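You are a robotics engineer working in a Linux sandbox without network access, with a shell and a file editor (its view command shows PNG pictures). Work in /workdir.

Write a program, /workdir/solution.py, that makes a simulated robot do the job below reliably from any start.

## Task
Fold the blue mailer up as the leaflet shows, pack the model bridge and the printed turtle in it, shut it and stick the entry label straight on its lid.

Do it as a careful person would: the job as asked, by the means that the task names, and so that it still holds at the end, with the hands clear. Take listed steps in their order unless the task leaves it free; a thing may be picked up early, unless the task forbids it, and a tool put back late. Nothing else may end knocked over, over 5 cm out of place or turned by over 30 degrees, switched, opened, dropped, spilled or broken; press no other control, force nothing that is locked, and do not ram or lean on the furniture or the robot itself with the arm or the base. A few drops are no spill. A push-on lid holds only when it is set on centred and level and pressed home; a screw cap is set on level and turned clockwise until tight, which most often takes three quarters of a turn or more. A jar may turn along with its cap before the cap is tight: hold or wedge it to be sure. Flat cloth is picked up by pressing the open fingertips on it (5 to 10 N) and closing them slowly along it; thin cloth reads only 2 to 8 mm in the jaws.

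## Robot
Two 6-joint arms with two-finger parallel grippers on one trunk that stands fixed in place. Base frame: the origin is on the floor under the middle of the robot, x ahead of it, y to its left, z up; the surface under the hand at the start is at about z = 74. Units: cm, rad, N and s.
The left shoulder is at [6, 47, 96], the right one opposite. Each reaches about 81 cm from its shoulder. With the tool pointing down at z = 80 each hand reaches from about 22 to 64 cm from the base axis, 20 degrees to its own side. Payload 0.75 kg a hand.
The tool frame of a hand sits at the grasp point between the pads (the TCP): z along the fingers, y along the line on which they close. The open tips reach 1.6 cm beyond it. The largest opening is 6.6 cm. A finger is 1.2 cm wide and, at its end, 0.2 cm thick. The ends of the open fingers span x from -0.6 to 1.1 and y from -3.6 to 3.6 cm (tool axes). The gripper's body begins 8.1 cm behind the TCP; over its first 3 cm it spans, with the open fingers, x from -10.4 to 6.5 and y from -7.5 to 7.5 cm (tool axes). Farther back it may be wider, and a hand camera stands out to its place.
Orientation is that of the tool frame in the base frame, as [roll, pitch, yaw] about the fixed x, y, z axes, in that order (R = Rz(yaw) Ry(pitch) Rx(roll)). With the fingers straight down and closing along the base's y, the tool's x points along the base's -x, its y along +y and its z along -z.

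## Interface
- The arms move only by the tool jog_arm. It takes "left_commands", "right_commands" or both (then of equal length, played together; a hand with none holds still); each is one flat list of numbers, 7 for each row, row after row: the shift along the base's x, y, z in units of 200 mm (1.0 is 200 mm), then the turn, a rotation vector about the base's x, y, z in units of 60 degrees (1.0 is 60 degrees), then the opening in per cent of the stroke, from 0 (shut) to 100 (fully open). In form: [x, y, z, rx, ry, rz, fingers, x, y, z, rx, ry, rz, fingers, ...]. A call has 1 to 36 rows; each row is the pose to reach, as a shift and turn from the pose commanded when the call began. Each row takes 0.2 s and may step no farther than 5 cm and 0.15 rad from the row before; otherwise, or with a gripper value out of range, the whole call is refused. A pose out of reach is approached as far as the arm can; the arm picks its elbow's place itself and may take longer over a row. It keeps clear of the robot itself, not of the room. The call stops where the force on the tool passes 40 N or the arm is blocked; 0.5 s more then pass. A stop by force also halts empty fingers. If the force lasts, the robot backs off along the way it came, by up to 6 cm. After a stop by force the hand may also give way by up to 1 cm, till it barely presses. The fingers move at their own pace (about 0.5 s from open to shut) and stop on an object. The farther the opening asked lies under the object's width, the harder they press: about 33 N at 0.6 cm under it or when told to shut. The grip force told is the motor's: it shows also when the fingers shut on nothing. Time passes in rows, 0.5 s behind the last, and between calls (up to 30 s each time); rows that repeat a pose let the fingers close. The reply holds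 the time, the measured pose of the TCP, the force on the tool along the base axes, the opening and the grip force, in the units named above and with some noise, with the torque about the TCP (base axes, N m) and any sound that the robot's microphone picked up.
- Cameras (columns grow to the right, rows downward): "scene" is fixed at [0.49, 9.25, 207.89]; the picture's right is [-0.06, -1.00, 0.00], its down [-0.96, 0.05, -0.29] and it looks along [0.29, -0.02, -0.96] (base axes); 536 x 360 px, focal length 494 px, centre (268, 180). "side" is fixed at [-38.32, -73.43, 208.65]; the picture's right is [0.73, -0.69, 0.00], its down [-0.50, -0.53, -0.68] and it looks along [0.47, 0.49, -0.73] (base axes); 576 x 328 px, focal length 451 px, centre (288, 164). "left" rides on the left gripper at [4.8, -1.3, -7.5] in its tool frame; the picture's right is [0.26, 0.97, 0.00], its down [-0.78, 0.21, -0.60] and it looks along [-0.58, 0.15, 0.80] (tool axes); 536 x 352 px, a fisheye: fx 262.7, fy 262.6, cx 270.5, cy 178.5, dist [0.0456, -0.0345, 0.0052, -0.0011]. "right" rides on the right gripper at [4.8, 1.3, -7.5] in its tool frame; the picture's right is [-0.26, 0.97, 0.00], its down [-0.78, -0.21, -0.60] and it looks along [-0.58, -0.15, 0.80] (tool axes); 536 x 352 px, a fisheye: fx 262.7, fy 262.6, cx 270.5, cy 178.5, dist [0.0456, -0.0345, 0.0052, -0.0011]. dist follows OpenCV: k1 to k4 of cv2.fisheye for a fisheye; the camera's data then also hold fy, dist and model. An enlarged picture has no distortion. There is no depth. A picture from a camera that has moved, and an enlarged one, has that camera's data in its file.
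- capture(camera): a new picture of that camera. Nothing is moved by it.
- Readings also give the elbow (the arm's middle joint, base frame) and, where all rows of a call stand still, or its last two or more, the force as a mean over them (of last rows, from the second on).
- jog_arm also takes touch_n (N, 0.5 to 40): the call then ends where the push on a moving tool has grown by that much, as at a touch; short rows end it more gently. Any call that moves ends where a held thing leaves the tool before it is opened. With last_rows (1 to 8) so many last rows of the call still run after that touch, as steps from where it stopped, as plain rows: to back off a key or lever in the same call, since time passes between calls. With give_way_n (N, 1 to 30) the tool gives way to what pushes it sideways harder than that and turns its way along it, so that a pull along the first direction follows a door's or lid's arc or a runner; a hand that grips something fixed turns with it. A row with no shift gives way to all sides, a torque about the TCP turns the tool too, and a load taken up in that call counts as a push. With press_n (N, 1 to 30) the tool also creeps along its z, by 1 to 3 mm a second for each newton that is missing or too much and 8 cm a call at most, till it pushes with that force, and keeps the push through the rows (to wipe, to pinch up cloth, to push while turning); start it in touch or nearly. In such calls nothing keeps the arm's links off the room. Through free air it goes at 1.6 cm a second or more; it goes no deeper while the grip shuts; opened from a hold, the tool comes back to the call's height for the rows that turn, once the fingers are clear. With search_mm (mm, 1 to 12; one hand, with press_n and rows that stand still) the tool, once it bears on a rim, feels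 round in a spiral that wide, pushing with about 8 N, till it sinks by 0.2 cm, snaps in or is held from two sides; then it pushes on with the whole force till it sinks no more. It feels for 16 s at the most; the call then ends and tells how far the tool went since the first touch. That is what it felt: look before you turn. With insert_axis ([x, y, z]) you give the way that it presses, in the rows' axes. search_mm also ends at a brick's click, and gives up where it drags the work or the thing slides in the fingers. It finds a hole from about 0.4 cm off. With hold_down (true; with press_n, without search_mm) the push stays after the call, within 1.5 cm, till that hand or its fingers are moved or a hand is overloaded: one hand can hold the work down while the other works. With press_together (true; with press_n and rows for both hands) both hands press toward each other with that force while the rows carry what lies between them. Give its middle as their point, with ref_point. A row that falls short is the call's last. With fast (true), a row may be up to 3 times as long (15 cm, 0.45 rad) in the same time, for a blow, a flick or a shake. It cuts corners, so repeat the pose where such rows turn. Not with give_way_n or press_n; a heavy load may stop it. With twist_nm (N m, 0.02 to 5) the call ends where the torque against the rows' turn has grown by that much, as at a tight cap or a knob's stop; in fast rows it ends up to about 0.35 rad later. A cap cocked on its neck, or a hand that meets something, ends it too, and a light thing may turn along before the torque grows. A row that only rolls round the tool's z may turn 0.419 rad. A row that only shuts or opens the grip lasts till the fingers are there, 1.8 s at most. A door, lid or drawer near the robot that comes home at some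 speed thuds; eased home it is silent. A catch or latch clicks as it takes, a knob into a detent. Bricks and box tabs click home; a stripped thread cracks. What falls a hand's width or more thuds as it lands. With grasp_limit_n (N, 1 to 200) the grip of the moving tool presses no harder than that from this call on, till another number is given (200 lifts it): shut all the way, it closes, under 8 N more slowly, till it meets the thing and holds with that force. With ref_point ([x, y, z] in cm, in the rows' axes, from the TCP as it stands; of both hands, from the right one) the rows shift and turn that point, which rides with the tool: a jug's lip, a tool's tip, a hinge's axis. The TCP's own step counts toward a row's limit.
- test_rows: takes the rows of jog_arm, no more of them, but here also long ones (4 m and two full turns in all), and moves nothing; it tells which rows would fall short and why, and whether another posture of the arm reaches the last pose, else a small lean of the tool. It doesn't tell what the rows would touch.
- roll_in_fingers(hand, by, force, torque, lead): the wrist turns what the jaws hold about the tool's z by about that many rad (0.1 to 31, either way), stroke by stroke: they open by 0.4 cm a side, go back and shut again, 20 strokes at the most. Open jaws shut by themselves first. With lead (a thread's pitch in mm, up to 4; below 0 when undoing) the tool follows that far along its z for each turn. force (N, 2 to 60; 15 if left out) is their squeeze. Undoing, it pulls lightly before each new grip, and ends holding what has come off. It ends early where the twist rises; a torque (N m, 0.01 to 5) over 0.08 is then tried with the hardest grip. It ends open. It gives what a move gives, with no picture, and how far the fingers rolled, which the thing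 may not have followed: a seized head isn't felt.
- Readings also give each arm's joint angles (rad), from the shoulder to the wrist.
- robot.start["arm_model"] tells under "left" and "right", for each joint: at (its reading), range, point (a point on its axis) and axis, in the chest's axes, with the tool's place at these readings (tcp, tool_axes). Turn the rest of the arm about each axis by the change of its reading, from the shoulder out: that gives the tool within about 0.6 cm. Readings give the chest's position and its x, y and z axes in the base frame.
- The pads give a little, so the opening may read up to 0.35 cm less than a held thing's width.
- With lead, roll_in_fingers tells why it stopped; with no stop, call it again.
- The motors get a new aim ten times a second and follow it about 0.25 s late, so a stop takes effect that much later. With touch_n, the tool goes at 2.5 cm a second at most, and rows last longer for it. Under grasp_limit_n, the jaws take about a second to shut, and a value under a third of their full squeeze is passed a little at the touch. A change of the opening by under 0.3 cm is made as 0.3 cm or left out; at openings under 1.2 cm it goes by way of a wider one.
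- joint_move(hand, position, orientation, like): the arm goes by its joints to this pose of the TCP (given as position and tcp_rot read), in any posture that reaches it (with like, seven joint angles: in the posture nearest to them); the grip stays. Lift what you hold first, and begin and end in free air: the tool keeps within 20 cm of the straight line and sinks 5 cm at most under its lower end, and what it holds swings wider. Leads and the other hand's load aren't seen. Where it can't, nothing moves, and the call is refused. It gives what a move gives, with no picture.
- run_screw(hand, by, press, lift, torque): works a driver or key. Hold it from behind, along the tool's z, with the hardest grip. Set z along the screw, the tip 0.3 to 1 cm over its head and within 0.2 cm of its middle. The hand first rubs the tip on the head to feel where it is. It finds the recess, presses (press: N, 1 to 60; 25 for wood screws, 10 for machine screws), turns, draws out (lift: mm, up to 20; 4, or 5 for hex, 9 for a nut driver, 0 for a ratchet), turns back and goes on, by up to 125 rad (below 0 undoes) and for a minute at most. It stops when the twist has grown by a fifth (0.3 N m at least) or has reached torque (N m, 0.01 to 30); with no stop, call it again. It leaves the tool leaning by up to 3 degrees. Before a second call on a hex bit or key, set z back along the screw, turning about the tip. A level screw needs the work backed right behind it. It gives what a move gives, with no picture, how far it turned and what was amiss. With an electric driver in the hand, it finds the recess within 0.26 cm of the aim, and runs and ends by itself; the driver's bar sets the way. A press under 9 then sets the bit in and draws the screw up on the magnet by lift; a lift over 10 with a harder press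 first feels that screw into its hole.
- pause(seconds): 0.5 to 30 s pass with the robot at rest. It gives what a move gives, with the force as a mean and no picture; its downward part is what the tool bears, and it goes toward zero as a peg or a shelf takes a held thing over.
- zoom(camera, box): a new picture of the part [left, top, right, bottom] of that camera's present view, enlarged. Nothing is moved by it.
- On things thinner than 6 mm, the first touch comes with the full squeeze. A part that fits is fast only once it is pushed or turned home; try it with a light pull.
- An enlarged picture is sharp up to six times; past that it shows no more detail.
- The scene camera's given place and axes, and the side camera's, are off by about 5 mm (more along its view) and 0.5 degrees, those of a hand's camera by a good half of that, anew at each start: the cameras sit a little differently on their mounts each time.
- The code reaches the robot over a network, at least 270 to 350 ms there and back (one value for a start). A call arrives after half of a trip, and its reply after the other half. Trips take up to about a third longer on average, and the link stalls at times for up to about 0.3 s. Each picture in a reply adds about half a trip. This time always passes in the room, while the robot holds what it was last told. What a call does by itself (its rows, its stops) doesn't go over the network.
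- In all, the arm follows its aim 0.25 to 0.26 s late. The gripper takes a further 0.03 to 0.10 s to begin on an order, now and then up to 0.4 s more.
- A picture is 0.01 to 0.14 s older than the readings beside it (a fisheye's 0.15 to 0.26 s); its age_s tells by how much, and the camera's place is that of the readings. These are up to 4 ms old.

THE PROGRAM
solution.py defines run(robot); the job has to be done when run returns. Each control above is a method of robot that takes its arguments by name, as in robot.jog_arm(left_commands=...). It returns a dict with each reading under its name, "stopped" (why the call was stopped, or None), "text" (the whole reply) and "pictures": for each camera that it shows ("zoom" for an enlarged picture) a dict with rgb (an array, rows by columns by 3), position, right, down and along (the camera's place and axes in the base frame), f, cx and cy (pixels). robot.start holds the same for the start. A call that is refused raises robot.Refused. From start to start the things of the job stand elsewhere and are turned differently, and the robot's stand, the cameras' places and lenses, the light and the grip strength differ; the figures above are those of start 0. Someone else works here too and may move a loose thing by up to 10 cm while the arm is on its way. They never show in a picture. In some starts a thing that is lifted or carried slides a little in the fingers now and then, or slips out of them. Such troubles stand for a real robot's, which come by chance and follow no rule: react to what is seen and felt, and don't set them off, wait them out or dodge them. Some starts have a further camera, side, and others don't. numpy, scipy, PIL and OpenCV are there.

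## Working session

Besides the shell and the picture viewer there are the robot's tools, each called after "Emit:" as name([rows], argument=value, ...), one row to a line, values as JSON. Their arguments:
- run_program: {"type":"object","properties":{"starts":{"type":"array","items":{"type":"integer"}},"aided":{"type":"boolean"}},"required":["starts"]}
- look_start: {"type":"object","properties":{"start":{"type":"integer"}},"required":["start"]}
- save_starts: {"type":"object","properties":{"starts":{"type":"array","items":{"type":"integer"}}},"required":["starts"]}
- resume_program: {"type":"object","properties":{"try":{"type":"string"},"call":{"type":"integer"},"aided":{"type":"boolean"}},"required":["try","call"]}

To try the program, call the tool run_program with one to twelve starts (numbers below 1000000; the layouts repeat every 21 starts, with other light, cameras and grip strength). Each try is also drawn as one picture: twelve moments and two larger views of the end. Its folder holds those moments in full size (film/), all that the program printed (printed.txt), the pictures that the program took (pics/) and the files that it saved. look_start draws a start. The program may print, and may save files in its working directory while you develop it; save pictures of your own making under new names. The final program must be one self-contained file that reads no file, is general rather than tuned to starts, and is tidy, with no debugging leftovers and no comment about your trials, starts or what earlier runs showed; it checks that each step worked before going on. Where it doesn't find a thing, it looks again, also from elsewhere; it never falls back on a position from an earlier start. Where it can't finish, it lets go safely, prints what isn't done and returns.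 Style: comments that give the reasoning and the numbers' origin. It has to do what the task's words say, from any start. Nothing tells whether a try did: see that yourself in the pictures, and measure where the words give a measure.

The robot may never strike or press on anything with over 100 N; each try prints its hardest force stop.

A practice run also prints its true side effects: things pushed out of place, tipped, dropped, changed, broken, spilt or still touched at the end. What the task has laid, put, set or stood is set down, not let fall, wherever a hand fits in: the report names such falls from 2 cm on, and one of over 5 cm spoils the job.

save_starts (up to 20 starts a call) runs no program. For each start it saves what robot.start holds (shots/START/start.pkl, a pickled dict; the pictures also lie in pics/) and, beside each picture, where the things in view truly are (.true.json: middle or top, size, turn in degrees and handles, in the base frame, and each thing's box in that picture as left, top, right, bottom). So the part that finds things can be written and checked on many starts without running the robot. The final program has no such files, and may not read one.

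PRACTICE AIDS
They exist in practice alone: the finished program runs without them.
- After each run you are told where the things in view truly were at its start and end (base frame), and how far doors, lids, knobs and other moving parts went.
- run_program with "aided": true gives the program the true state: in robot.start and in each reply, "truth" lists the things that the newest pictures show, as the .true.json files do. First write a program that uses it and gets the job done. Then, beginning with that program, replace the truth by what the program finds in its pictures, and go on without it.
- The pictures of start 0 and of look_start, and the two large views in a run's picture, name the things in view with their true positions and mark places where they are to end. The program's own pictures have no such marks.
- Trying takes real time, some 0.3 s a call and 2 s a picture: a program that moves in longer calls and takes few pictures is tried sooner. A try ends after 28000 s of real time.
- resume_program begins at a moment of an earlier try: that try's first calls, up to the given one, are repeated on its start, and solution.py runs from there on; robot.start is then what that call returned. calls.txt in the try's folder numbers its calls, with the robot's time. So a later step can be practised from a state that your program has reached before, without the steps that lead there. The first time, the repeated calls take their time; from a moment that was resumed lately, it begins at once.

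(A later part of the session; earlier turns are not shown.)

```bash
cd /workdir && cat src/20* src/25* src/30*
```

```text
# ---------------------------------------------------------------- the mailer
# Mailer frame: u to the right, v toward the lid, z up, origin under the middle of the
# floor. All sizes were measured on enlarged pictures of the flat blank.

CARD = 0.28                               # thickness; the creases lie at half of it
HALF_U, HALF_V, WALL = 8.83, 4.65, 5.7    # floor's half sizes, height of the walls
EAR_U, EAR_END = 8.49, 12.7
TOP_U, INNER_U, INNER_END = 14.53, 15.2, 20.7
LID_V, TUCK_V, TUCK_END = 10.35, 19.3, 24.45
WING_U, WING_END = 7.73, 12.5
FLOOR = block((-HALF_U, HALF_U), (-HALF_V, HALF_V), [0])


def both_halves(half):
    return half + [(-u, v) for u, v in half[::-1]]


def list_panels():
    """Name: parent, direction from the crease to the free end, crease's place, outline."""
    panels = {
        "floor": (None, 0, 0, both_halves([(HALF_U, -HALF_V), (HALF_U, HALF_V)])),
        "front wall": ("floor", -90, HALF_V, both_halves([(EAR_U, -LID_V), (EAR_U, -HALF_V)])),
        "back wall": ("floor", 90, HALF_V, both_halves([(EAR_U, HALF_V), (EAR_U, LID_V)])),
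        "lid": ("back wall", 90, LID_V, both_halves([(WING_U, LID_V), (WING_U, TUCK_V)])),
        "tuck flap": ("lid", 90, TUCK_V, both_halves([(7.25, TUCK_V), (7.25, 22.45), (6.98, 23.45),
                                                     (6.25, 24.18), (5.25, TUCK_END)]))}
    ear = [(EAR_U, 5.0), (EAR_END, 5.0), (EAR_END, 8.55), (10.3, 10.05), (EAR_U, 10.1)]
    for hand, s in SIDE.items():
        for name, parent, crease, outline in (
                ("front ear", "front wall", EAR_U, [(u, -v) for u, v in ear[::-1]]),
                ("back ear", "back wall", EAR_U, ear),
                ("outer wall", "floor", HALF_U, [(HALF_U, -4.75), (TOP_U, -4.75), (TOP_U, 4.75), (HALF_U, 4.75)]),
                ("wall top", hand + " outer wall", TOP_U,
                 [(TOP_U, -4.35), (INNER_U, -4.35), (INNER_U, 4.35), (TOP_U, 4.35)]),
                ("inner wall", hand + " wall top", INNER_U,
                 [(INNER_U, -4.33), (INNER_END, -4.05), (INNER_END, 4.05), (INNER_U, 4.33)]),
                ("lid wing", "lid", WING_U, [(WING_U, 10.6), (8.6, 10.8), (10, 11.6), (11.4, 12.9),
                                             (WING_END, 14.4), (WING_END, 17.0), (WING_U, 18.65)])):
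            panels[f"{hand} {name}"] = (parent, 90 - 90 * s, crease, [(s * u, v) for u, v in outline[::s]])
    return panels


def cut_faces(name):
    """Those narrow faces of a panel that are no creases, as rows of indices into its corners."""
    outline = np.array(PANELS[name][3])
    count = len(outline)
    creases = [np.isclose(outline @ (cosd(direction), sind(direction)), crease)
               for other, (parent, direction, crease, _) in PANELS.items() if parent and name in (other, parent)]
    return np.array([(i, j, j + count, i + count) for i, j in zip(range(count), np.roll(range(count), -1))
                     if not any(on[i] and on[j] for on in creases)], int).reshape(-1, 4)


PANELS = list_panels()
CUT_FACES = {name: cut_faces(name) for name in PANELS}


class Mailer:
    """Where the mailer lies and how far each crease is folded (degrees)."""

    def __init__(self, frame, folds=None):
        self.frame = frame
        self.folds = {**dict.fromkeys(PANELS, 0.0), **(folds or {})}

    def folded(self, folds):
        return Mailer(self.frame, {**self.folds, **folds})

    def panel(self, name):
        """Takes points of the flat blank to where this panel has them, in the mailer frame."""
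        parent, direction, crease, _ = PANELS[name]
        if parent is None:
            return Frame()
        R = rz(direction) @ ry(-self.folds[name]) @ rz(-direction)
        pivot = rz(direction) @ (crease, 0, CARD / 2)
        return self.panel(parent) @ Frame(pivot - R @ pivot, R)

    def corners(self, name, z=CARD / 2):
        """A panel's outline in the base frame."""
        return (self.frame @ self.panel(name))([(u, v, z) for u, v in PANELS[name][3]])

    def slabs(self):
        """Each panel's corners in the base frame: those of its outer face, then those of its inner face."""
        return {name: (self.frame @ self.panel(name))([(u, v, z) for z in (0, CARD) for u, v in PANELS[name][3]])
                for name in PANELS}

    @property
    def showing(self):
        """The panels that are not shut in."""
        return [name for name in PANELS
                if not ("ear" in name and self.folds[name.split()[0] + " wall top"] > 80)
                and not (PANELS[name][0] == "lid" and self.folds["lid"] > 80 and self.folds[name] > 80)]

    def shape(self):
        return Shape(list(self.slabs.values()))



# ---------------------------------------------------------------- the toys and the label

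def rectangle(x, y):
    return np.array([(-x, -y), (x, -y), (x, y), (-x, y)])


def oval(x, y, half_x, half_y):
    return np.array([(x + half_x * cosd(a), y + half_y * sind(a)) for a in range(0, 360, 30)])


# A toy's main colour and by how much that leads, the height at which its outline is widest,
# that outline, its width, its bulk, and its place in the box (mailer frame).
Toy = collections.namedtuple("Toy", "name colour purity level outlines width bulk place")
BRIDGE = Toy("bridge", 0, 0.24, 0.9, [rectangle(4.0, 1.3)], 2.6, block((-4, 0, 4), (-1.3, 1.3), (0, 1.8)),
             Frame((-2.7, 0.1, CARD), rz(180)))
TURTLE = Toy("turtle", 1, 0.08, 0.6,
             [oval(0, 0, 2.2, 1.85), oval(2.6, 0, 0.75, 0.5)]
             + [oval(x, y, 0.5, 0.45) for x in (-1.35, 1.35) for y in (-1.7, 1.7)],
             4.2, block((-2.2, 3.3), (-2.1, 2.1), (0, 1.7)), Frame((3.9, 0.1, CARD), rz(-90)))
TOYS = (TURTLE, BRIDGE)

LABEL_HALF = (3.0, 3.5)
LABEL_Z = TABLE_Z + 7.5                   # on top of its feeder
FEEDER = block((-6, 6), (-1.1, 10.7), (-7.5, 0))      # in the label's frame


# ---------------------------------------------------------------- seeing

def nudged(frame, by):
    """A frame shifted (cm) and turned (rad) in its own axes."""
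    return frame @ Frame(by[:3], from_rotvec(by[3:]))


def on_table(x, y, yaw):
    return Frame((x, y, TABLE_Z), rz(yaw))


def fill(image, outline, value):
    cv2.fillConvexPoly(image, np.round(16 * np.clip(outline, -2e4, 2e4)).astype(np.int32), value, shift=4)


def sample(image, pixels):
    return ndimage.map_coordinates(image, pixels.T[::-1], order=1, mode="nearest")


class Camera:
    """The camera that took a picture, without distortion: enlarged pictures have none."""

    def __init__(self, rig, name, picture):
        self.rig, self.name = rig, name
        self.size = np.array(picture["rgb"].shape[1::-1])
        self.lens = np.array([[picture["f"], 0, picture["cx"] - 0.5], [0, picture["f"], picture["cy"] - 0.5], [0, 0, 1]])
        self.given = camera_frame(picture)
        if name in HANDS:
            self.q = rig[name].inverse(self.given @ rig[name].camera.inv())[0]
        self.place()

    def place(self):
        """Work out where the camera truly was, from the present calibration."""
        if self.name in HANDS:
            arm = self.rig[self.name]
            self.eye = nudged(arm.forward(self.q + arm.offsets) @ arm.camera, arm.mount)
        else:
            self.eye = nudged(self.given, self.rig.scene_mount)

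    def pixels(self, points):
        seen = (np.asarray(points, float) - self.eye.p) @ self.eye.R
        return seen[..., :2] / np.maximum(seen[..., 2:], 0.5) * self.lens[0, 0] + self.lens[:2, 2]

    def points(self, pixels, z):
        """What these pixels show if it lies at the height z."""
        rays = np.c_[(pixels - self.lens[:2, 2]) / self.lens[0, 0], np.ones(len(pixels))] @ self.eye.R.T
        return self.eye.p + rays * (z - self.eye.p[2]) / np.minimum(rays[:, 2:], -1e-3)

    def grain(self, point):
        """The size of a pixel there."""
        return np.linalg.norm(point - self.eye.p) / self.lens[0, 0]


class View(Camera):
    """A picture, and what its colours tell."""

    def __init__(self, rig, name, picture):
        super().__init__(rig, name, picture)
        self.rgb = cv2.GaussianBlur(picture["rgb"].astype(np.float32), (0, 0), 0.7)
        self.shares = self.rgb / (self.rgb.sum(2, keepdims=True) + 30)
        red, green, blue = np.moveaxis(self.shares, 2, 0)
        # In any light the card reads over 0.2, the table about -0.18 and the black robot about 0.
        self.blue = blue - red
        self.wood = (self.blue < -0.09) & (np.abs(red - green - 0.1) < 0.055)
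        self.light = self.rgb.mean(2) / (np.median(self.rgb[self.wood].mean(1)) if self.wood.any() else 130)
        # 1 on the card's faces, -1 on its brown cut edges and beside it, 0 where it may be hidden.
        self.card = (np.clip((self.blue - 0.12) / 0.06, 0, 1)
                     - np.clip((0.05 - self.blue) / 0.05, 0, 1) * np.clip((self.light - 0.45) / 0.15, 0, 1))
        self.card[self.shows(BRIDGE) | self.shows(TURTLE)] = 0
        for arm in rig.arms.values():
            for part in hand_shape(arm.hand, round(arm.read_gap)).parts[-2 * (arm.hand == name):]:
                corners = arm.pose.tool(part)
                if self.eye.inv()(corners)[:, 2].max() > 1:
                    fill(self.card, cv2.convexHull(np.float32(self.pixels(corners))), 0)

    def shows(self, toy):
        """The pixels that have a toy's colour."""
        return self.shares[..., toy.colour] - np.delete(self.shares, toy.colour, 2).max(2) > toy.purity

    def render(self, mailer):
        """1 where the card's faces would show: what lies flat is painted first, then the rest from far to near."""
        def order(name):
            return mailer.slabs[name][:, 2].max() > TABLE_Z + 1, -self.grain(mailer.slabs[name].mean(0))

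        image = np.zeros(self.card.shape, np.uint8)
        for name in sorted(mailer.showing, key=order):
            corners = np.float32(self.pixels(mailer.slabs[name]))
            fill(image, cv2.convexHull(corners), 1)
            for face in corners[CUT_FACES[name]]:
                if cv2.contourArea(face, oriented=True) < 0:
                    fill(image, face, 0)
        return image

    def card_edges(self):
        """Where card borders on the table, to a fraction of a pixel, and the directions to the table."""
        mask = (self.blue > 0.05).astype(np.uint8)
        rows, columns = np.nonzero(mask > cv2.erode(mask, cv2.getStructuringElement(cv2.MORPH_CROSS, (3, 3))))
        slope = np.column_stack([g[rows, columns] for g in np.gradient(self.blue)[::-1]]) + 1e-9
        out = -unit(slope)
        pixels = np.c_[columns, rows] + out * ((self.blue[rows, columns] - 0.05) / np.linalg.norm(slope, axis=1))[:, None]
        sure = (sample(self.blue, pixels - 2.5 * out) > 0.15) & (sample(self.blue, pixels + 2.5 * out) < -0.08)
        return pixels[sure], out[sure]


class Chart:
    """A level grid, for looking at the table straight from above."""

    def __init__(self, low, high, scale):
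        self.low, self.scale = np.array(low, float), scale
        self.size = tuple(np.round((np.array(high) - low) * scale).astype(int))

    def cells(self, points):
        return (np.asarray(points)[..., :2] - self.low) * self.scale

    def points(self, cells):
        return np.asarray(cells) / self.scale + self.low

    def drawn(self, outlines, margin=0.0):
        """A mask of the hulls of some sets of points, and of a margin round them."""
        image = np.zeros(self.size[::-1], np.uint8)
        for outline in outlines:
            fill(image, cv2.convexHull(np.float32(self.cells(outline))), 1)
        return cv2.dilate(image, cv2.getStructuringElement(cv2.MORPH_ELLIPSE, (2 * round(margin * self.scale) + 1,) * 2))

    def seen(self, view, image, z):
        """One of a view's images, as if all that it shows lay at the height z."""
        rays = np.column_stack([U / self.scale, V / self.scale, np.r_[self.low, z] - view.eye.p])
        return cv2.warpPerspective(image, view.lens @ view.eye.R.T @ rays, self.size,
                                   flags=cv2.INTER_LINEAR | cv2.WARP_INVERSE_MAP)


BENCH = Chart((0, -75), (100, 75), 3)                 # all that the arms reach


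def best_match(chart, image, outlines, margin, yaws=range(-180, 180, 3)):
    """Where a shape lies best in an image that is 1 inside it and -1 round it, and how well (up to 1)."""
    reach = np.ceil(max(np.linalg.norm(outline, axis=1).max() for outline in outlines) + margin)
    patch, best = Chart((-reach, -reach), (reach, reach), chart.scale), []
    image = np.pad(np.float32(image), patch.size[0] // 2)
    for yaw in yaws:
        turned = [np.asarray(outline) @ rz(yaw)[:2, :2].T for outline in outlines]
        pattern = 2 * np.float32(patch.drawn(turned)) - patch.drawn(turned, margin)
        _, match, _, cell = cv2.minMaxLoc(cv2.matchTemplate(image, pattern, cv2.TM_CCORR))
        best.append((match / np.abs(pattern).sum(), *chart.points(cell), yaw))
    match, *place = max(best)
    return on_table(*place), match


def largest_patch(mask):
    patches, count = ndimage.label(mask)
    return patches == 1 + np.argmax(np.bincount(patches.ravel(), minlength=2)[1:])


def find_table(view):
    """The outline of as much of the table as the view shows."""
    wood = BENCH.seen(view, np.float32(view.wood), TABLE_Z) > 0.5
    cells = np.argwhere(largest_patch(ndimage.binary_opening(wood, iterations=2)))[:, ::-1]
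    return BENCH.points(cells[ConvexHull(cells).vertices]) if len(cells) > 9000 else None


def find_mailer(view, mailer, turns):
    """Search the whole table for the mailer's outline, turned by one of `turns` from where it was."""
    outlines = [(view.points(view.pixels(slab), TABLE_Z) - mailer.frame.p)[:, :2] for slab in mailer.slabs.values()]
    place, match = best_match(BENCH, BENCH.seen(view, view.card, TABLE_Z), outlines, 1.4, turns)
    return Mailer(place @ Frame(R=mailer.frame.R), mailer.folds) if match > 0.55 else None


def find_leaflet(view, table):
    """The corners of the leaflet's stand: it is 42 cm wide and 27 high, and leans back by 14."""
    paper = np.float32(view.light > 0.6) - 2 * view.wood - (view.card > 0)
    foot = [(0, -21), (9, -21), (9, 21), (0, 21)]
    place, match = best_match(BENCH, BENCH.seen(view, paper, TABLE_Z) * BENCH.drawn([table]), [foot], 3, range(-45, 46))
    corners = np.r_[block((-0.3, 14), (-21.5, 21.5), [0]), block([13.7], (-21.5, 21.5), [27.5])]
    return place(corners) if match > 0.3 else None


def find_label(view):
    """The white label on the dark feeder, with its y axis pointing into that: roughly, then finely."""
    chart = BENCH
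    for _ in range(2):
        white = np.float32((view.light > 0.8) & ~view.wood & (view.card <= 0))
        white = cv2.morphologyEx(chart.seen(view, white, LABEL_Z), cv2.MORPH_CLOSE, np.ones((chart.scale,) * 2))
        dark = chart.seen(view, np.float32(view.light < 0.65), LABEL_Z) * (1 - white)
        image = white - dark - 0.5 * chart.seen(view, np.float32(view.wood), LABEL_Z)
        place, match = best_match(chart, image, [rectangle(*LABEL_HALF)], 1.4, np.arange(0, 180, 9 / chart.scale))
        ahead, behind = (sample(dark, chart.cells(place(block((-4, 0, 4), (5 * s, 7 * s), [0])))).mean() for s in (1, -1))
        chart = Chart(place.p[:2] - 9, place.p[:2] + 9, 13)
    return place @ Frame((LABEL_Z - TABLE_Z) * UP, rz(180 * (behind > ahead))) if match > 0.65 else None


def toy_patch(view, toy):
    """The middle of the largest patch of a toy's colour, and its area (cm2)."""
    cells = np.argwhere(largest_patch(BENCH.seen(view, np.float32(view.shows(toy)), TABLE_Z + toy.level) > 0.5))
    return BENCH.points(cells.sum(0)[::-1] / max(len(cells), 1)), len(cells) / BENCH.scale ** 2


def find_toy(view, toy):
    """A toy by its colour and outline, with its x axis along it."""
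    middle = toy_patch(view, toy)[0]
    chart = Chart(middle - 7, middle + 7, 12)
    mask = chart.seen(view, np.float32(view.shows(toy)), TABLE_Z + toy.level)
    place, match = best_match(chart, 2 * mask - 1, toy.outlines, 0.7)
    return place if match > 0.65 else None


def calibrate(rig, views, blank):
    """Fit the joints' offsets and the cameras' mounts so that all views agree on the flat blank's outline.

    Returns where the blank truly lies, and how far its edges remain off (pixels).
    """
    chart, flat = Chart((-30, -20), (30, 35), 40), Mailer(Frame())
    mask = chart.drawn(flat.slabs.values())
    beyond = (cv2.distanceTransform(1 - mask, cv2.DIST_L2, 0) - cv2.distanceTransform(mask, cv2.DIST_L2, 0)) / chart.scale
    edges = [view.card_edges() for view in views]
    # How large each unknown may be (cm and rad), after the robot's data sheet. The last is the blur's
    # share in the outline (pixels).
    sizes = np.r_[2 * ([0.02, 0.02, 0.02, 0.04, 0.04, 0.04] + [0.3] * 3 + [0.005] * 3),
                  0.5, 0.5, 1.0, [0.009] * 3, 5, 5, 0.1, 0.5]

    def adopt(x):
        x = x * sizes
        for hand, part in zip(HANDS, x[:24].reshape(2, 2, 6)):
            rig[hand].offsets, rig[hand].mount = part
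        rig.scene_mount = x[24:30]
        for view in views:
            view.place()
        return blank @ Frame((x[30], x[31], 0), rz(np.degrees(x[32]))), x[33]

    def distances(view, pixels, frame):
        return sample(beyond, chart.cells(frame.inv()(view.points(pixels, TABLE_Z + CARD))))

    def misses(x):
        frame, blur = adopt(x)
        return np.concatenate([distances(view, pixels, frame) / grain - blur for view, pixels, grain in chosen])

    def cost(x, gate):
        """Stray pixels count little; so does each of the others, for those of a view share their errors."""
        return np.r_[0.3 * np.arctan(misses(x) / (3 * gate)), x]

    x = np.zeros(len(sizes))
    for gate in (5, 2.5, 1.2, 0.5, 0.25):
        frame, chosen = adopt(x)[0], []
        for view, (pixels, out) in zip(views, edges):
            here = distances(view, pixels, frame)
            grain = np.linalg.norm(view.points(pixels + out, TABLE_Z) - view.points(pixels, TABLE_Z), axis=1)
            agrees = distances(view, pixels + out, frame) - here > 0.6 * grain
            keep = np.flatnonzero(agrees & (np.abs(here) < gate) & (grain < 0.5))
            keep = keep[::len(keep) // 300 + 1]
            chosen.append((view, pixels[keep], grain[keep]))
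        x = least_squares(cost, x, lambda x, gate: approx_fprime(x, cost, 0.01, gate), max_nfev=12, args=(gate,)).x
    return adopt(x)[0], np.median(np.abs(misses(x)))


def fit_mailer(views, mailer, loose, doubts):
    """Bring the model to the pictures: its place, and the creases that are `loose`.

    `doubts` gives a range of angles for each crease that may be anywhere in it. Differences are
    blurred, less and less, so that edges attract each other from afar and still settle finely.
    """
    def model(x):
        return Mailer(on_table(*x[:3]), {**mailer.folds, **dict(zip(loose, x[3:]))})

    def differences(x, blur):
        guess, parts = model(x), []
        for view, (known, blue) in zip(views, evidence):
            shrink = min(1, view.grain(mailer.frame.p) / blur)
            coarse = cv2.resize(view.render(guess) * known - blue, None, fx=shrink, fy=shrink, interpolation=cv2.INTER_AREA)
            parts.append(cv2.GaussianBlur(coarse, (0, 0), 1).ravel())
        return np.concatenate(parts)

    def scan():
        for name, (low, high) in doubts.items():
            i = 3 + loose.index(name)
            tries = [np.r_[x[:i], angle, x[i + 1:]] for angle in (x[i], *range(low, high + 1, 5))]
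            costs = [np.sum(differences(t, 0.25) ** 2) + 0.01 * abs(t[i] - mailer.folds[name]) for t in tries]
            x[i] = expected[i] = tries[np.argmin(costs)][i]

    evidence = [(np.abs(view.card), np.maximum(view.card, 0)) for view in views]
    expected = np.array([*mailer.frame.p[:2], mailer.frame.yaw, *(mailer.folds[name] for name in loose)])
    levers = np.array([1, 1, 4] + [5 if name == "lid" else 9 for name in loose])      # what shifts an edge by 1 cm
    trust = np.array([0.1] * 3 + [0.4] * len(loose))
    x = expected.copy()
    for blur in (1.2, 1.0, 0.6, 0.5, 0.3, 0.2, 0.2):
        if blur in (1.2, 0.5):
            scan()
        slopes = np.array([(differences(x + d, blur) - differences(x - d, blur)) / blur for d in np.diag(levers) * blur / 2])
        pull = slopes @ differences(x, blur) + trust ** 2 * (x - expected) / levers
        x -= levers * np.clip(np.linalg.solve(slopes @ slopes.T + np.diag(trust ** 2), pull), -2 * blur, 2 * blur)
    return model(x)


def agreement(view, mailer):
    """How well a view bears the model out, inside its outline and 1.5 cm round it: up to 1."""
    inside = view.render(mailer)
    pattern = 2.0 * inside - cv2.dilate(inside, np.ones((int(3 / view.grain(mailer.frame.p)),) * 2))
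    return np.sum(pattern * view.card) / (1 + np.sum(np.abs(pattern * view.card)))
```

```bash
cd /workdir && cat src/40* src/45* src/50*
```

```text
# ---------------------------------------------------------------- folding
# A fold is a list of moves in the mailer frame for a working and a holding hand. All
# poses are written for the right hand at the right end, and mirrored for the left hand.
# A crease keeps 0.57 of its fold beyond the first 10 degrees, and 0.65 if it is held
# there for a while. So what has to stand by itself is folded to about 150 degrees.

DWELL = 45                                # rows (9 s) in which a crease takes all the set it will


class Move:
    """Poses for the working hand, the holding hand or both, with options for Rig.move."""

    def __init__(self, work=(), hold=(), **options):
        self.work, self.hold = ([p] if isinstance(p, Pose) else list(p) for p in (work, hold))
        self.options = options

    def within(self, frame):
        """The same move of the right hand and its helper, made in a frame that the mailer's places."""
        return Move([pose.placed(frame) for pose in self.work],
                    [pose.mirrored().placed(frame).mirrored() for pose in self.hold], **self.options)

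    def paths(self, worker):
        return {hand: [p if hand == "right" else p.mirrored() for p in poses]
                for hand, poses in ((worker, self.work), (OTHER[worker], self.hold)) if poses}


def outside(folds, panel, u, v):
    """A point of a panel's outer face and the face's normal, with the creases at `folds`."""
    place = Mailer(Frame(), folds).panel(panel)
    return place((u, v, 0)), -place.R[:, 2]


def against(point, normal, R, depth, force):
    """Shut fingers that bear on a face with their flank, `depth` behind their ends."""
    half_sizes = np.array([0.6 + 0.4 * depth, 0.2 + 0.44 * depth])
    middle = point + normal * (half_sizes @ np.abs(normal @ R[:, :2]))
    return Pose(middle + depth * R[:, 2], R, force=-force * normal)


def lift_edge(crease, end, v, hold):
    """Crease a flap that lies flat, so that its edge stays about 2 cm off the table.

    No finger gets under the card. So one pushes the edge toward the crease, three times
    as hard as the crease resists, and takes it up by friction. A fresh crease resists
    most at 13 degrees, and a third less once it has given.
    """
    def edge(angle, out=0.0, push=0.0):
        turn, moment = ry(-angle), np.interp(angle, [0, 16, 26], [0, 22, 12]) * bool(push)
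        return Pose(turn @ U * (end - crease + out) + (crease, v, 0.1), axes(-90, 5, -9), 3.5, U,
                    turn @ (-push, 0, moment / (end - crease)))

    return [Move(edge(0, 0.9).raised(2.2)),
            Move([edge(0, 0.9), edge(0).pushing((-2, 0, -3))], step=0.5),
            Move([edge(0).pushing((-10, 0, -4))] + [edge(a, 0, min(10 + a / 2, 18)) for a in range(4, 43, 4)],
                 hold.pushing(hold.force - 10 * U), step=0.55, rest=DWELL // 3),
            Move([edge(30, -0.2, 8), edge(22), edge(20, 2.3)], hold)]


def lift_wing():
    hold = Pose((4, 15.7, 0.6), axes(0, 30), 2, force=-25 * UP)
    first, *rest = lift_edge(WING_U, WING_END, 15.7, hold)
    return [Move(first.work, hold.raised(2)), Move(hold=[hold.raised(0), hold], step=0.5), *rest,
            Move(hold=hold.raised(2))]


def raise_back_wall():
    """Grip the lid by its wing and swing the back wall over, with the lid leaning back.

    The lid has to be bent back to pass the holding hand, and that also keeps it out of the
    way later. First the whole blank is tipped up about the front wall, which creases that.
    """
    def grip(back=0, lid=0, tip=0, wing=None, u=8.9, gap=0.0, push=0.0):
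        wing = np.interp(tip + back + lid, [0, 40, 90], [45, 30, 5]) if wing is None else wing
        place = (Frame((0, -HALF_V, 0), rx(tip)) @ Frame((0, HALF_V, 0))
                 @ Mailer(Frame(), {"back wall": back, "lid": lid, "right lid wing": wing}).panel("right lid wing"))
        return Pose(place((u, 15.2 + 0.27 * (u - 8.9), CARD / 2)), place.R @ axes(-90, -15, -90), gap,
                    force=rx(back) @ (0, -3 * bool(push), push))

    def under(wing, u):
        return Pose(grip(wing=wing, u=u).p - 0.15 * UP, grip(wing=48).R, 3.0, U)

    front = Pose((0, -6.4, 0.5), axes(-90, 5), 3)
    floor = Pose((0, -2.6, 0.5), axes(0, 0, 12))
    return [Move(under(4, 14.2).raised(2.5), front.raised(2)),
            Move([under(4, 14.2), under(6, 11.0), under(28, 10.6), under(46, 10.6), under(46, 8.9)],
                 [front, front.pushing(-25 * UP)], step=0.7),
            Move(grip(), step=0.4, rest=3),
            Move([grip(tip=a) for a in range(5, 51, 5)], front.pushing(-32 * UP), step=1.5),
            Move([grip(tip=a) for a in range(45, 19, -5)], step=2),
            Move([grip(20, tip=10), grip(25)], [front.raised(4), floor.raised(4)], swing=True),
            Move(hold=[floor, floor.pushing(-28 * UP)], step=0.7),
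            Move([grip(a, push=3) for a in range(40, 81, 10)]
                 + [grip(80, -a, push=12) for a in range(15, 91, 15)]),
            Move([grip(a, lid, push=f) for a, lid, f in ((85, -70, 9), (95, -55, 9), (110, -55, 9), (125, -65, 10),
                                                         (140, -80, 14), (152, -92, 22), (165, -102, 24))], rest=DWELL),
            Move([grip(140, -80), grip(120, -68)]),
            Move([grip(106, -60), grip(106, -60, wing=20)]),
            Move([grip(106, -60, wing=20, gap=6)]), Move([grip(106, -60, wing=20, u=15, gap=6)]),
            Move(hold=floor.raised(3))]


def raise_front_wall():
    """Get a finger under the creased front wall and push it over as far as its ears let it.

    Both hands work at the holder's end, since it finds no room between the two walls.
    """
    def push(angle, force=0.0, reach=4.5):
        point, normal = outside({"front wall": angle}, "front wall", -6.7, -HALF_V - reach)
        R = axes(0, np.interp(angle, [20, 90], [25, 36]), np.interp(angle, [40, 90], [22, 14]))
        return Pose(point, R, 2.6, -V, -force * normal)

    hold = Pose((10, 2.2, 0.5), ry(36) @ axes(-50))
    return [Move(push(3, reach=6.5).raised(4), hold.raised(3)),
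            Move(push(3, reach=6.5), [hold, hold.pushing(-28 * UP)], step=0.8),
            Move([push(8, reach=4.7)] + [push(a, min(a / 4, 4 + a / 20)) for a in range(20, 141, 10)], step=0.8, rest=DWELL),
            Move([push(a) for a in range(125, 70, -15)] + [push(70).raised(4)]),
            Move(hold=hold.backed(4), step=2)]


FRONT_GRIP = Pose((2.5, -HALF_V, 3.4), axes(0, 42), force=-22 * UP)


def grip_front_wall():
    """The best hold on the box: it also keeps the front wall upright."""
    above = FRONT_GRIP.opened(4).shifted(-0.5 * V)
    return [Move(hold=above.raised(5)),
            Move(hold=[above, FRONT_GRIP.opened(0)], rest=3, grasp_limit_n=200),
            Move(hold=FRONT_GRIP)]


def release_front_wall():
    return [Move(hold=[FRONT_GRIP.opened(4), FRONT_GRIP.opened(4).raised(5)], step=1.5)]


def pinch_over(crease, inward, reach, last, rest):
    """Push a flap round an upright crease until it nearly lies on its panel.

    From 40 degrees on, the other finger stays behind that panel and backs it.
    """
    def push(angle, force=0.0):
        along, normal = cosd(angle) * U + sind(angle) * inward, sind(angle) * U - cosd(angle) * inward
        R = axes(0, np.interp(angle, [0, 120], [34, 28]))
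        point = reach * along + CARD / 2 * normal + U * np.clip(2 * sind(angle), 0, 1) + R[:, 2]
        point -= 0.65 * np.clip(3 * cosd(angle), 0, 1) * inward
        return Pose(crease + point, R, (0.65 + point @ inward) * (angle > 40), inward,
                    -force * normal * [1, angle < 90, 1])

    start = push(-20).shifted(0.6 * U)
    return [Move(start.shifted(3.5 * U)),
            Move([start] + [push(a, 4) for a in (*range(0, 121, 20), 135, 148, last)], step=0.8, rest=rest),
            Move([push(a) for a in (140, 115, 90, 70)] + [push(70).shifted((2, 0, 6))], step=1.5)]


def fold_front_ear():
    return pinch_over((EAR_U, -HALF_V, 3.1), V, 3.1, 160, DWELL // 5)


def fold_back_ear():
    """Push the back ear round, low down, so that its soft wall leans little.

    The wall's fold has bent this ear back by 40 degrees, under the lid's wing.
    """
    def push(angle, force=0.0):
        point, normal = outside({"back wall": 90, "right back ear": angle}, "right back ear", EAR_U + 3.1, 6.2)
        R = rx(np.interp(angle, [0, 145], [0, 28])) @ ry(np.interp(angle, [0, 120], [44, 5])) @ axes(-90)
        return against(point, normal, R, 0.4, force)

    behind = Pose((10.6, 10, 1.5), push(0).R)
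    return [Move(behind.shifted(4.5 * U)),
            Move([behind] + [push(a, 4) for a in (*range(0, 121, 20), 135, 155)], step=0.8, rest=DWELL // 2),
            Move([push(a) for a in (140, 115, 90, 70)] + [push(70).shifted((4, 1, 3))], step=1.5)]


def lift_side():
    return lift_edge(TOP_U, INNER_END, -2.6, FRONT_GRIP)


def side_point(outer, roll, u):
    """On the inner wall; its own crease gives way first, the wall top's only round the ears."""
    top = np.interp(roll, [0, 110, 180], [0, 15, 90])
    folds = {"right outer wall": outer, "right wall top": top, "right inner wall": roll - top}
    return outside(folds, "right inner wall", u, np.interp(roll, [40, 120], [0, 1.7]))


def raise_side():
    """Get a finger under the creased side flap and stand the outer wall up."""
    def push(outer, roll, force=0.0, u=19.4):
        point, normal = side_point(outer, roll, u)
        return Pose(point, axes(-90, 5, -np.interp(outer + roll, [60, 130], [26, 15])), 3.5, U, -force * normal)

    return [Move(push(0, 4, u=22.5).raised(3)),
            Move([push(0, 4, u=22.5), push(0, 6, u=19.8), push(0, 30, 3)] + [push(a, 38, 3) for a in range(10, 91, 10)]),
            Move([push(a, 30) for a in (75, 60, 45, 35)] + [push(35, 30).raised(6)], step=1.5)]


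SIDE_GRIP = Pose((8.5, 1.7, 3.0), axes(-90, -3))


def roll_side():
    """Roll the inner wall over the ears with one finger, while the other backs the outer wall."""
    def push(outer, roll, force=0.0):
        point, normal = side_point(outer, roll, 18.8)
        back = np.interp(roll, [30, 60, 90, 150], [12, 10.5, 9.6, 9.0]) if outer == 90 else point[0] + 5
        R = axes(-90, np.interp(roll, [120, 180], [5, -2]), -np.interp(outer + roll, [90, 150, 230, 265], [25, 12, 10, 0]))
        return Pose(point + normal * np.interp(outer + roll, [90, 140], [0.4, 0.1]), R, back - point[0], -U,
                    -force * normal * [roll < 90, 0, 1])

    return [Move(push(30, 25).raised(7)),
            Move([push(30, 25)] + [push(a, 30, 3) for a in (45, 60, 75, 90)]),
            Move([push(90, a, 5) for a in range(45, 181, 15)], step=0.5),
            Move(SIDE_GRIP, rest=4, grasp_limit_n=8)]


def lock_side():
    """Press the ridge of the rolled wall, which the other hand holds lightly, until its tab clicks."""
    ridge = Pose((-8.4, -3.2, 6.1), rz(-75) @ ry(49) @ axes(78))
    away = ridge.shifted((8, -3, 5))
    return [Move(hold=[away, ridge.raised(1)], swing=True, step=2, rest=2, free=True),
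            Move(hold=[ridge.raised(0.4), ridge.pushing(-16 * UP), ridge.pushing(-34 * UP)], rest=4),
            Move(hold=away, step=2),
            Move([SIDE_GRIP.opened(4), SIDE_GRIP.opened(4).shifted((0, -2, 6))], grasp_limit_n=200)]


def fold_wing(lid):
    """Push a wing round from the side, while the lid still leans back and is clear of the holding hand.

    The lid gives by some 20 degrees until the crease yields, and then comes to bear on the other finger.
    """
    crease = Frame((WING_U, HALF_V, WALL + CARD / 2), rx(lid))

    def push(angle, force=0.0):
        turn = rz(-angle)
        point = turn @ (3.7, CARD / 2, 4.2)
        return Pose(point, axes(0, 70), (0.65 - point[1]) * (angle > 50), -V,
                    turn @ V * -force * [1, angle < 90, 1]).placed(crease)

    return [Move(push(-24).shifted(3.5 * U)),
            Move([push(-24)] + [push(a, 4) for a in (*range(0, 121, 20), 135, 148, 156)], step=0.8, rest=DWELL),
            Move([push(a) for a in (140, 115, 90, 70)] + [push(70).shifted(3 * U)], step=1.5)]


def crease_tuck(lid):
    """Turn the tuck flap over in the grip; pushed, its fresh crease would hold and the lid give way."""
    def grip(tuck, gap=0.0, u=3.5):
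        place = Mailer(Frame(), {"back wall": 90, "lid": lid, "tuck flap": tuck}).panel("tuck flap")
        return Pose(place((u, 20.4, CARD / 2)), place.R @ rx(-90) @ axes(180, -68), gap)

    return [Move(grip(0, 5, 9.5)),
            Move([grip(0, 5), grip(0, 1.5), grip(0)], rest=3, grasp_limit_n=200),
            Move([grip(a) for a in range(15, 121, 15)]),
            Move([grip(90), grip(60), grip(55, 3), grip(55, 3).backed(7)])]


RIM_PRESS = Pose((8.25, -0.3, 6.3), ry(70) @ axes(-90), force=-28 * UP)


def hold_rim():
    """Press the middle of a side wall, just outside the wing's way; held at a corner, the box would turn."""
    return [Move(hold=RIM_PRESS.raised(1.2)), Move(hold=[RIM_PRESS.raised(0.3), RIM_PRESS], step=0.6)]


def shut_lid(start, u=-0.5, tilt=20):
    """Pinch the tuck flap under the lid, one finger on each, and lead it in behind the front wall.

    The flap only folds under the fingertip while the lid is being pushed shut and resists.
    It passes the wall at 106 degrees or more, but must not be folded much further,
    for its spring is what keeps the lid shut.
    """
    def fetch(lid):
        ridge = outside({"back wall": 90, "lid": lid}, "lid", u, TUCK_V)[0]
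        R = rx(np.interp(lid, [-10, 25], [0, -22])) @ axes(0, tilt)
        return Pose(ridge - rx(max(lid, 0)) @ UP * np.interp(lid, [-50, 10], [2.2, 1.4]), R, OPEN, V, -3 * V)

    def pinch(lid, tuck, lean, slack=0.0):
        folds = {"back wall": 90, "lid": lid, "tuck flap": tuck}
        on_flap = outside(folds, "tuck flap", u, TUCK_V + 4.2)[0]
        on_lid, normal = outside(folds, "lid", u, TUCK_V)
        gap = (on_lid - on_flap) @ normal / (rx(lean) @ V @ normal)
        return Pose(on_flap, rx(lean) @ axes(0, tilt), min(gap + slack, OPEN), -V, (0, np.interp(tuck, [60, 98, 120], [0, 4, 2]), -3))

    def press(v, z, lean, gap, force):
        return Pose((u, v, z), rx(lean) @ axes(0, tilt), gap, V, -force * UP)

    return [Move(fetch(start).shifted((8, 2, 5.5))),
            Move([fetch(start).shifted((0, 2, z)) for z in (5.5, 0)] + [fetch(a) for a in np.linspace(start, 30, 9)]),
            Move([pinch(30, 50, -22), pinch(37, 66, -15, 0.7), pinch(43, 82, -5, 0.7), pinch(47, 98, 5, 0.3)], step=0.5),
            Move([pinch(48, 120, 18)], step=0.4),
            Move([pinch(56, 120, 25), pinch(64, 118, 30)], step=0.5),
            Move([press(0.4, 7.9, 19, 4.9, 5), press(0.2, 7.5, 3, 5.7, 5), press(-1.5, 6.3, 0, 4.2, 8)], step=0.4),
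            Move([press(-1.5, 7.6, 0, 4.2, 0), press(-3.3, 7.6, 0, 0, 0), press(-3.3, 6.1, 0, 0, 10)], rest=DWELL // 3),
            Move(hold=[RIM_PRESS.raised(0.3), RIM_PRESS.raised(1).backed(3)]),
            Move(press(-3.3, 11, 0, 0, 0))]


# ---------------------------------------------------------------- the label
# Label frame: x across it, y from its free (barcode) end into the feeder, origin in its middle.

LABEL_ON_LID = Frame((1.8, 0.2, 5.85))


def label_grip(side, pitch, gap=0.0, y=-2.3, z=0.0):
    """Jaws over and under the label's free end, from `side` degrees right of straight on."""
    return Pose((0, y, z), rx(-pitch) @ rz(side) @ rx(90) @ axes(0), gap)


def take_label(side, pitch):
    """The hand is pitched to keep it off the table and the robot's platform; the label bends with it."""
    grip = label_grip(side, pitch, 3)
    return [Move(grip.backed(4.5)),
            Move(grip, rest=2),
            Move(grip.opened(0), rest=4, grasp_limit_n=200),
            Move(grip.opened(0).shifted((0, -6, 2)), step=0.4)]


def lay_label(side):
    """Set the far end down and hold it there, so that the near end comes off the finger under it."""
    pitch = np.degrees(np.arcsin(sind(26) / cosd(side)))

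    def held(slope):
        return label_grip(side, max(slope, pitch), 0, 3.5 - 5.8 * cosd(slope), 5.8 * sind(slope))

    def free(back):
        return Pose(held(5).p - back * V, held(5).R, 1.4, -UP)

    press = Pose((0, 2.5, 0.2), axes(-90, -4, -25))
    return [Move(held(30).raised(2), press.shifted((9, 1, 6))),
            Move([held(a) for a in (30, 20, 12, 5)], step=0.3, rest=2),
            Move(hold=press.raised(3), swing=True, step=2),
            Move(hold=[press, press.pushing(-10 * UP)], step=0.5),
            Move(free(0), rest=3),
            Move(free(3), step=0.4),
            Move(hold=press.raised(2))]



# ---------------------------------------------------------------- where to work
# No one place suits all folds: the arms' reach, the robot's platform, the feeder and the
# leaflet each rule out some. So the mailer is moved to where the next fold has room.

class Stage:
    """Moves that are made with the mailer in one place, and the room that they and the card need."""

    def __init__(self, worker, moves, folds=None):
        poses = {hand: [pose for move in moves for pose in move.paths(worker).get(hand, [])] for hand in HANDS}
        self.tools = {hand: Frame([pose.tool.p for pose in own], np.array([pose.R for pose in own]))
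                      for hand, own in poses.items() if own}
        points = [pose.tool(hand_shape(hand, round(pose.gap)).points) for hand in HANDS for pose in poses[hand]]
        points = np.vstack(points + ([] if folds is None else [Mailer(Frame(), folds).shape.points]))
        self.points = lowest(points, 1.0)
        self.feet = np.vstack([FLOOR, *(pose.p for own in poses.values() for pose in own if pose.p[2] < 1)])

    def ease(self, rig, frame):
        return min(rig[hand].ease(frame @ tools)[1] for hand, tools in self.tools.items())

    def margins(self, bench, frame):
        """What is to spare with the mailer at `frame`, the cheapest sums first."""
        yield bench.on_table(frame(self.feet)) - 0.5
        yield self.ease(bench.rig, frame)
        yield bench.room.distance(frame(self.points)) - 0.4


def lowest(points, spacing):
    """The lowest point of each column: nothing overhangs, so the others need no check."""
    points = points[np.argsort(points[:, 2])]
    return points[np.unique(np.round(points[:, :2] / spacing), axis=0, return_index=True)[1]]


def margin(bench, stages, frame, least=-np.inf):
    """What all the stages have to spare at `frame`; the sums stop once it is under `least`."""
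    for spare in itertools.accumulate((m for stage in stages for m in stage.margins(bench, frame)), min):
        if spare < least:
            break
    return spare


def best_place(bench, stages, enough=2.2):
    """Where the stages have most room, up to `enough`, preferring places near by and square to the robot."""
    def cost(place):
        return 0.02 * abs(place[2] + 90) + 0.02 * np.linalg.norm(place[:2] - bench.mailer.frame.p[:2])

    score, best = -np.inf, None
    places = block(range(24, 57, 2), range(-21, 34, 3), range(-130, -49, 10))
    for _ in range(3):                                # a coarse grid, then twice a finer one round its best
        for place in sorted(places, key=cost):
            if enough - cost(place) <= score:
                break
            worth = min(margin(bench, stages, on_table(*place), score + cost(place)), enough) - cost(place)
            if worth > score:
                score, best = worth, place
        places = best + block((-2, -1, 0, 1, 2), (-3, -1.5, 0, 1.5, 3), (-5, 0, 5))
    return on_table(*best)


def route(bench, goal):
    """Frames, under 1 cm of travel apart, by which the mailer slides to `goal` clear of the room.

    The grid holds places of the flat blank's middle, about which it turns in the least room.
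    """
    def place(frame):
        return np.r_[frame(middle)[:2], frame.yaw]

    middle, low, size, counts = 3.3 * V, np.array([20, -36, 0]), np.array([2, 2, 7.5]), np.array([24, 40, 48])
    outline = lowest(Mailer(Frame(), bench.mailer.folds).shape.points, 2.0) - middle
    spots = block(*(low[i] + size[i] * np.arange(counts[i]) for i in (0, 1)), [TABLE_Z])[:, None]
    spare = np.stack([np.minimum(bench.room.distance(spots + outline @ rz(yaw).T),
                                 bench.on_table(spots + (0.6 * FLOOR - middle) @ rz(yaw).T))
                      for yaw in size[2] * np.arange(counts[2])], -1).reshape(counts)
    toll = np.interp(spare, [-5, 0, 1, 2, 4], [500, 40, 6, 1.5, 0])
    toll[0] = toll[:, 0] = 1e4                        # only the turn wraps round
    steps = block(*3 * [(-1, 0, 1)]).astype(int)
    lengths = np.linalg.norm(steps, axis=1)
    first, last = (np.round((place(frame) - low) / size).astype(int) for frame in (bench.mailer.frame, goal))
    ahead, before = np.full(counts, 1e6), None
    ahead[tuple(last % counts)] = 0
    while not np.array_equal(ahead, before):
        before = ahead
        ahead = np.minimum(ahead, toll + ndimage.grey_erosion(ahead, structure=-lengths.reshape(3, 3, 3), mode="wrap"))
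    cells = [first]
    while ahead[tuple(cells[-1] % counts)] > 0:
        cells.append(cells[-1] + steps[np.argmin(ahead[tuple(((cells[-1] + steps) % counts).T)] + 0.99 * lengths)])
    end = place(goal)
    end[2] = size[2] * cells[-1][2] + wrap(end[2] - size[2] * cells[-1][2])
    way = np.array([place(bench.mailer.frame), *(low + size * cell for cell in cells[1:-1]), end])
    for _ in range(3):
        way[1:-1] = (way[:-2] + 2 * way[1:-1] + way[2:]) / 4
    along = np.r_[0, np.cumsum(np.linalg.norm(np.diff(way, axis=0) * (1, 1, 0.3), axis=1))]
    way = np.column_stack([np.interp(np.linspace(0, along[-1], int(along[-1]) + 2), along, part) for part in way.T])
    return [on_table(*spot) @ Frame(-middle) for spot in way]


def stroke(bench, frames):
    """Tracks for the fingertips of both hands, pressed on flat card, that slide it along the first of `frames`.

    The farther apart they press, the better the card follows a turn.
    """
    def track(hand, spot):
        poses = []
        for frame in frames:
            pose = Pose(frame((*spot, 0.5)), axes(-90 * SIDE[hand], 20), 1.0)
            q, ease = bench.rig[hand].ease(pose.tool)
            if (min(ease - 0.5, bench.on_table(pose.p[None]) - 2, clearance(bench.rig[hand], q, 1, bench.room) - 1.2) < 0
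                    or raised and raised.gap(hand_shape(hand, 1), frame.inv() @ pose.tool) < 1):
                break
            poses.append(pose)
        return poses

    def worth(pair):
        spans = [a.p - b.p for a, b in zip(*pair)]
        count = len(list(itertools.takewhile(lambda d: d[1] > 17, spans)))      # their brackets face each other
        return count * np.linalg.norm(spans[0]) if count > 1 else 0, count

    slabs = Mailer(Frame(), bench.mailer.folds).slabs
    standing = [slab for slab in slabs.values() if slab[:, 2].max() > 0.8]
    raised = standing and Shape(standing)
    spots = [np.mean(PANELS[name][3], 0) for name in PANELS if slabs[name][:, 2].max() <= 0.8 and "top" not in name]
    pair = max(itertools.product(*([track(hand, spot) for spot in spots] for hand in HANDS)), key=worth)
    if not worth(pair)[0]:
        raise Trouble("the hands find no hold by which to slide the blank")
    return {hand: poses[:worth(pair)[1]] for hand, poses in zip(HANDS, pair)}
```

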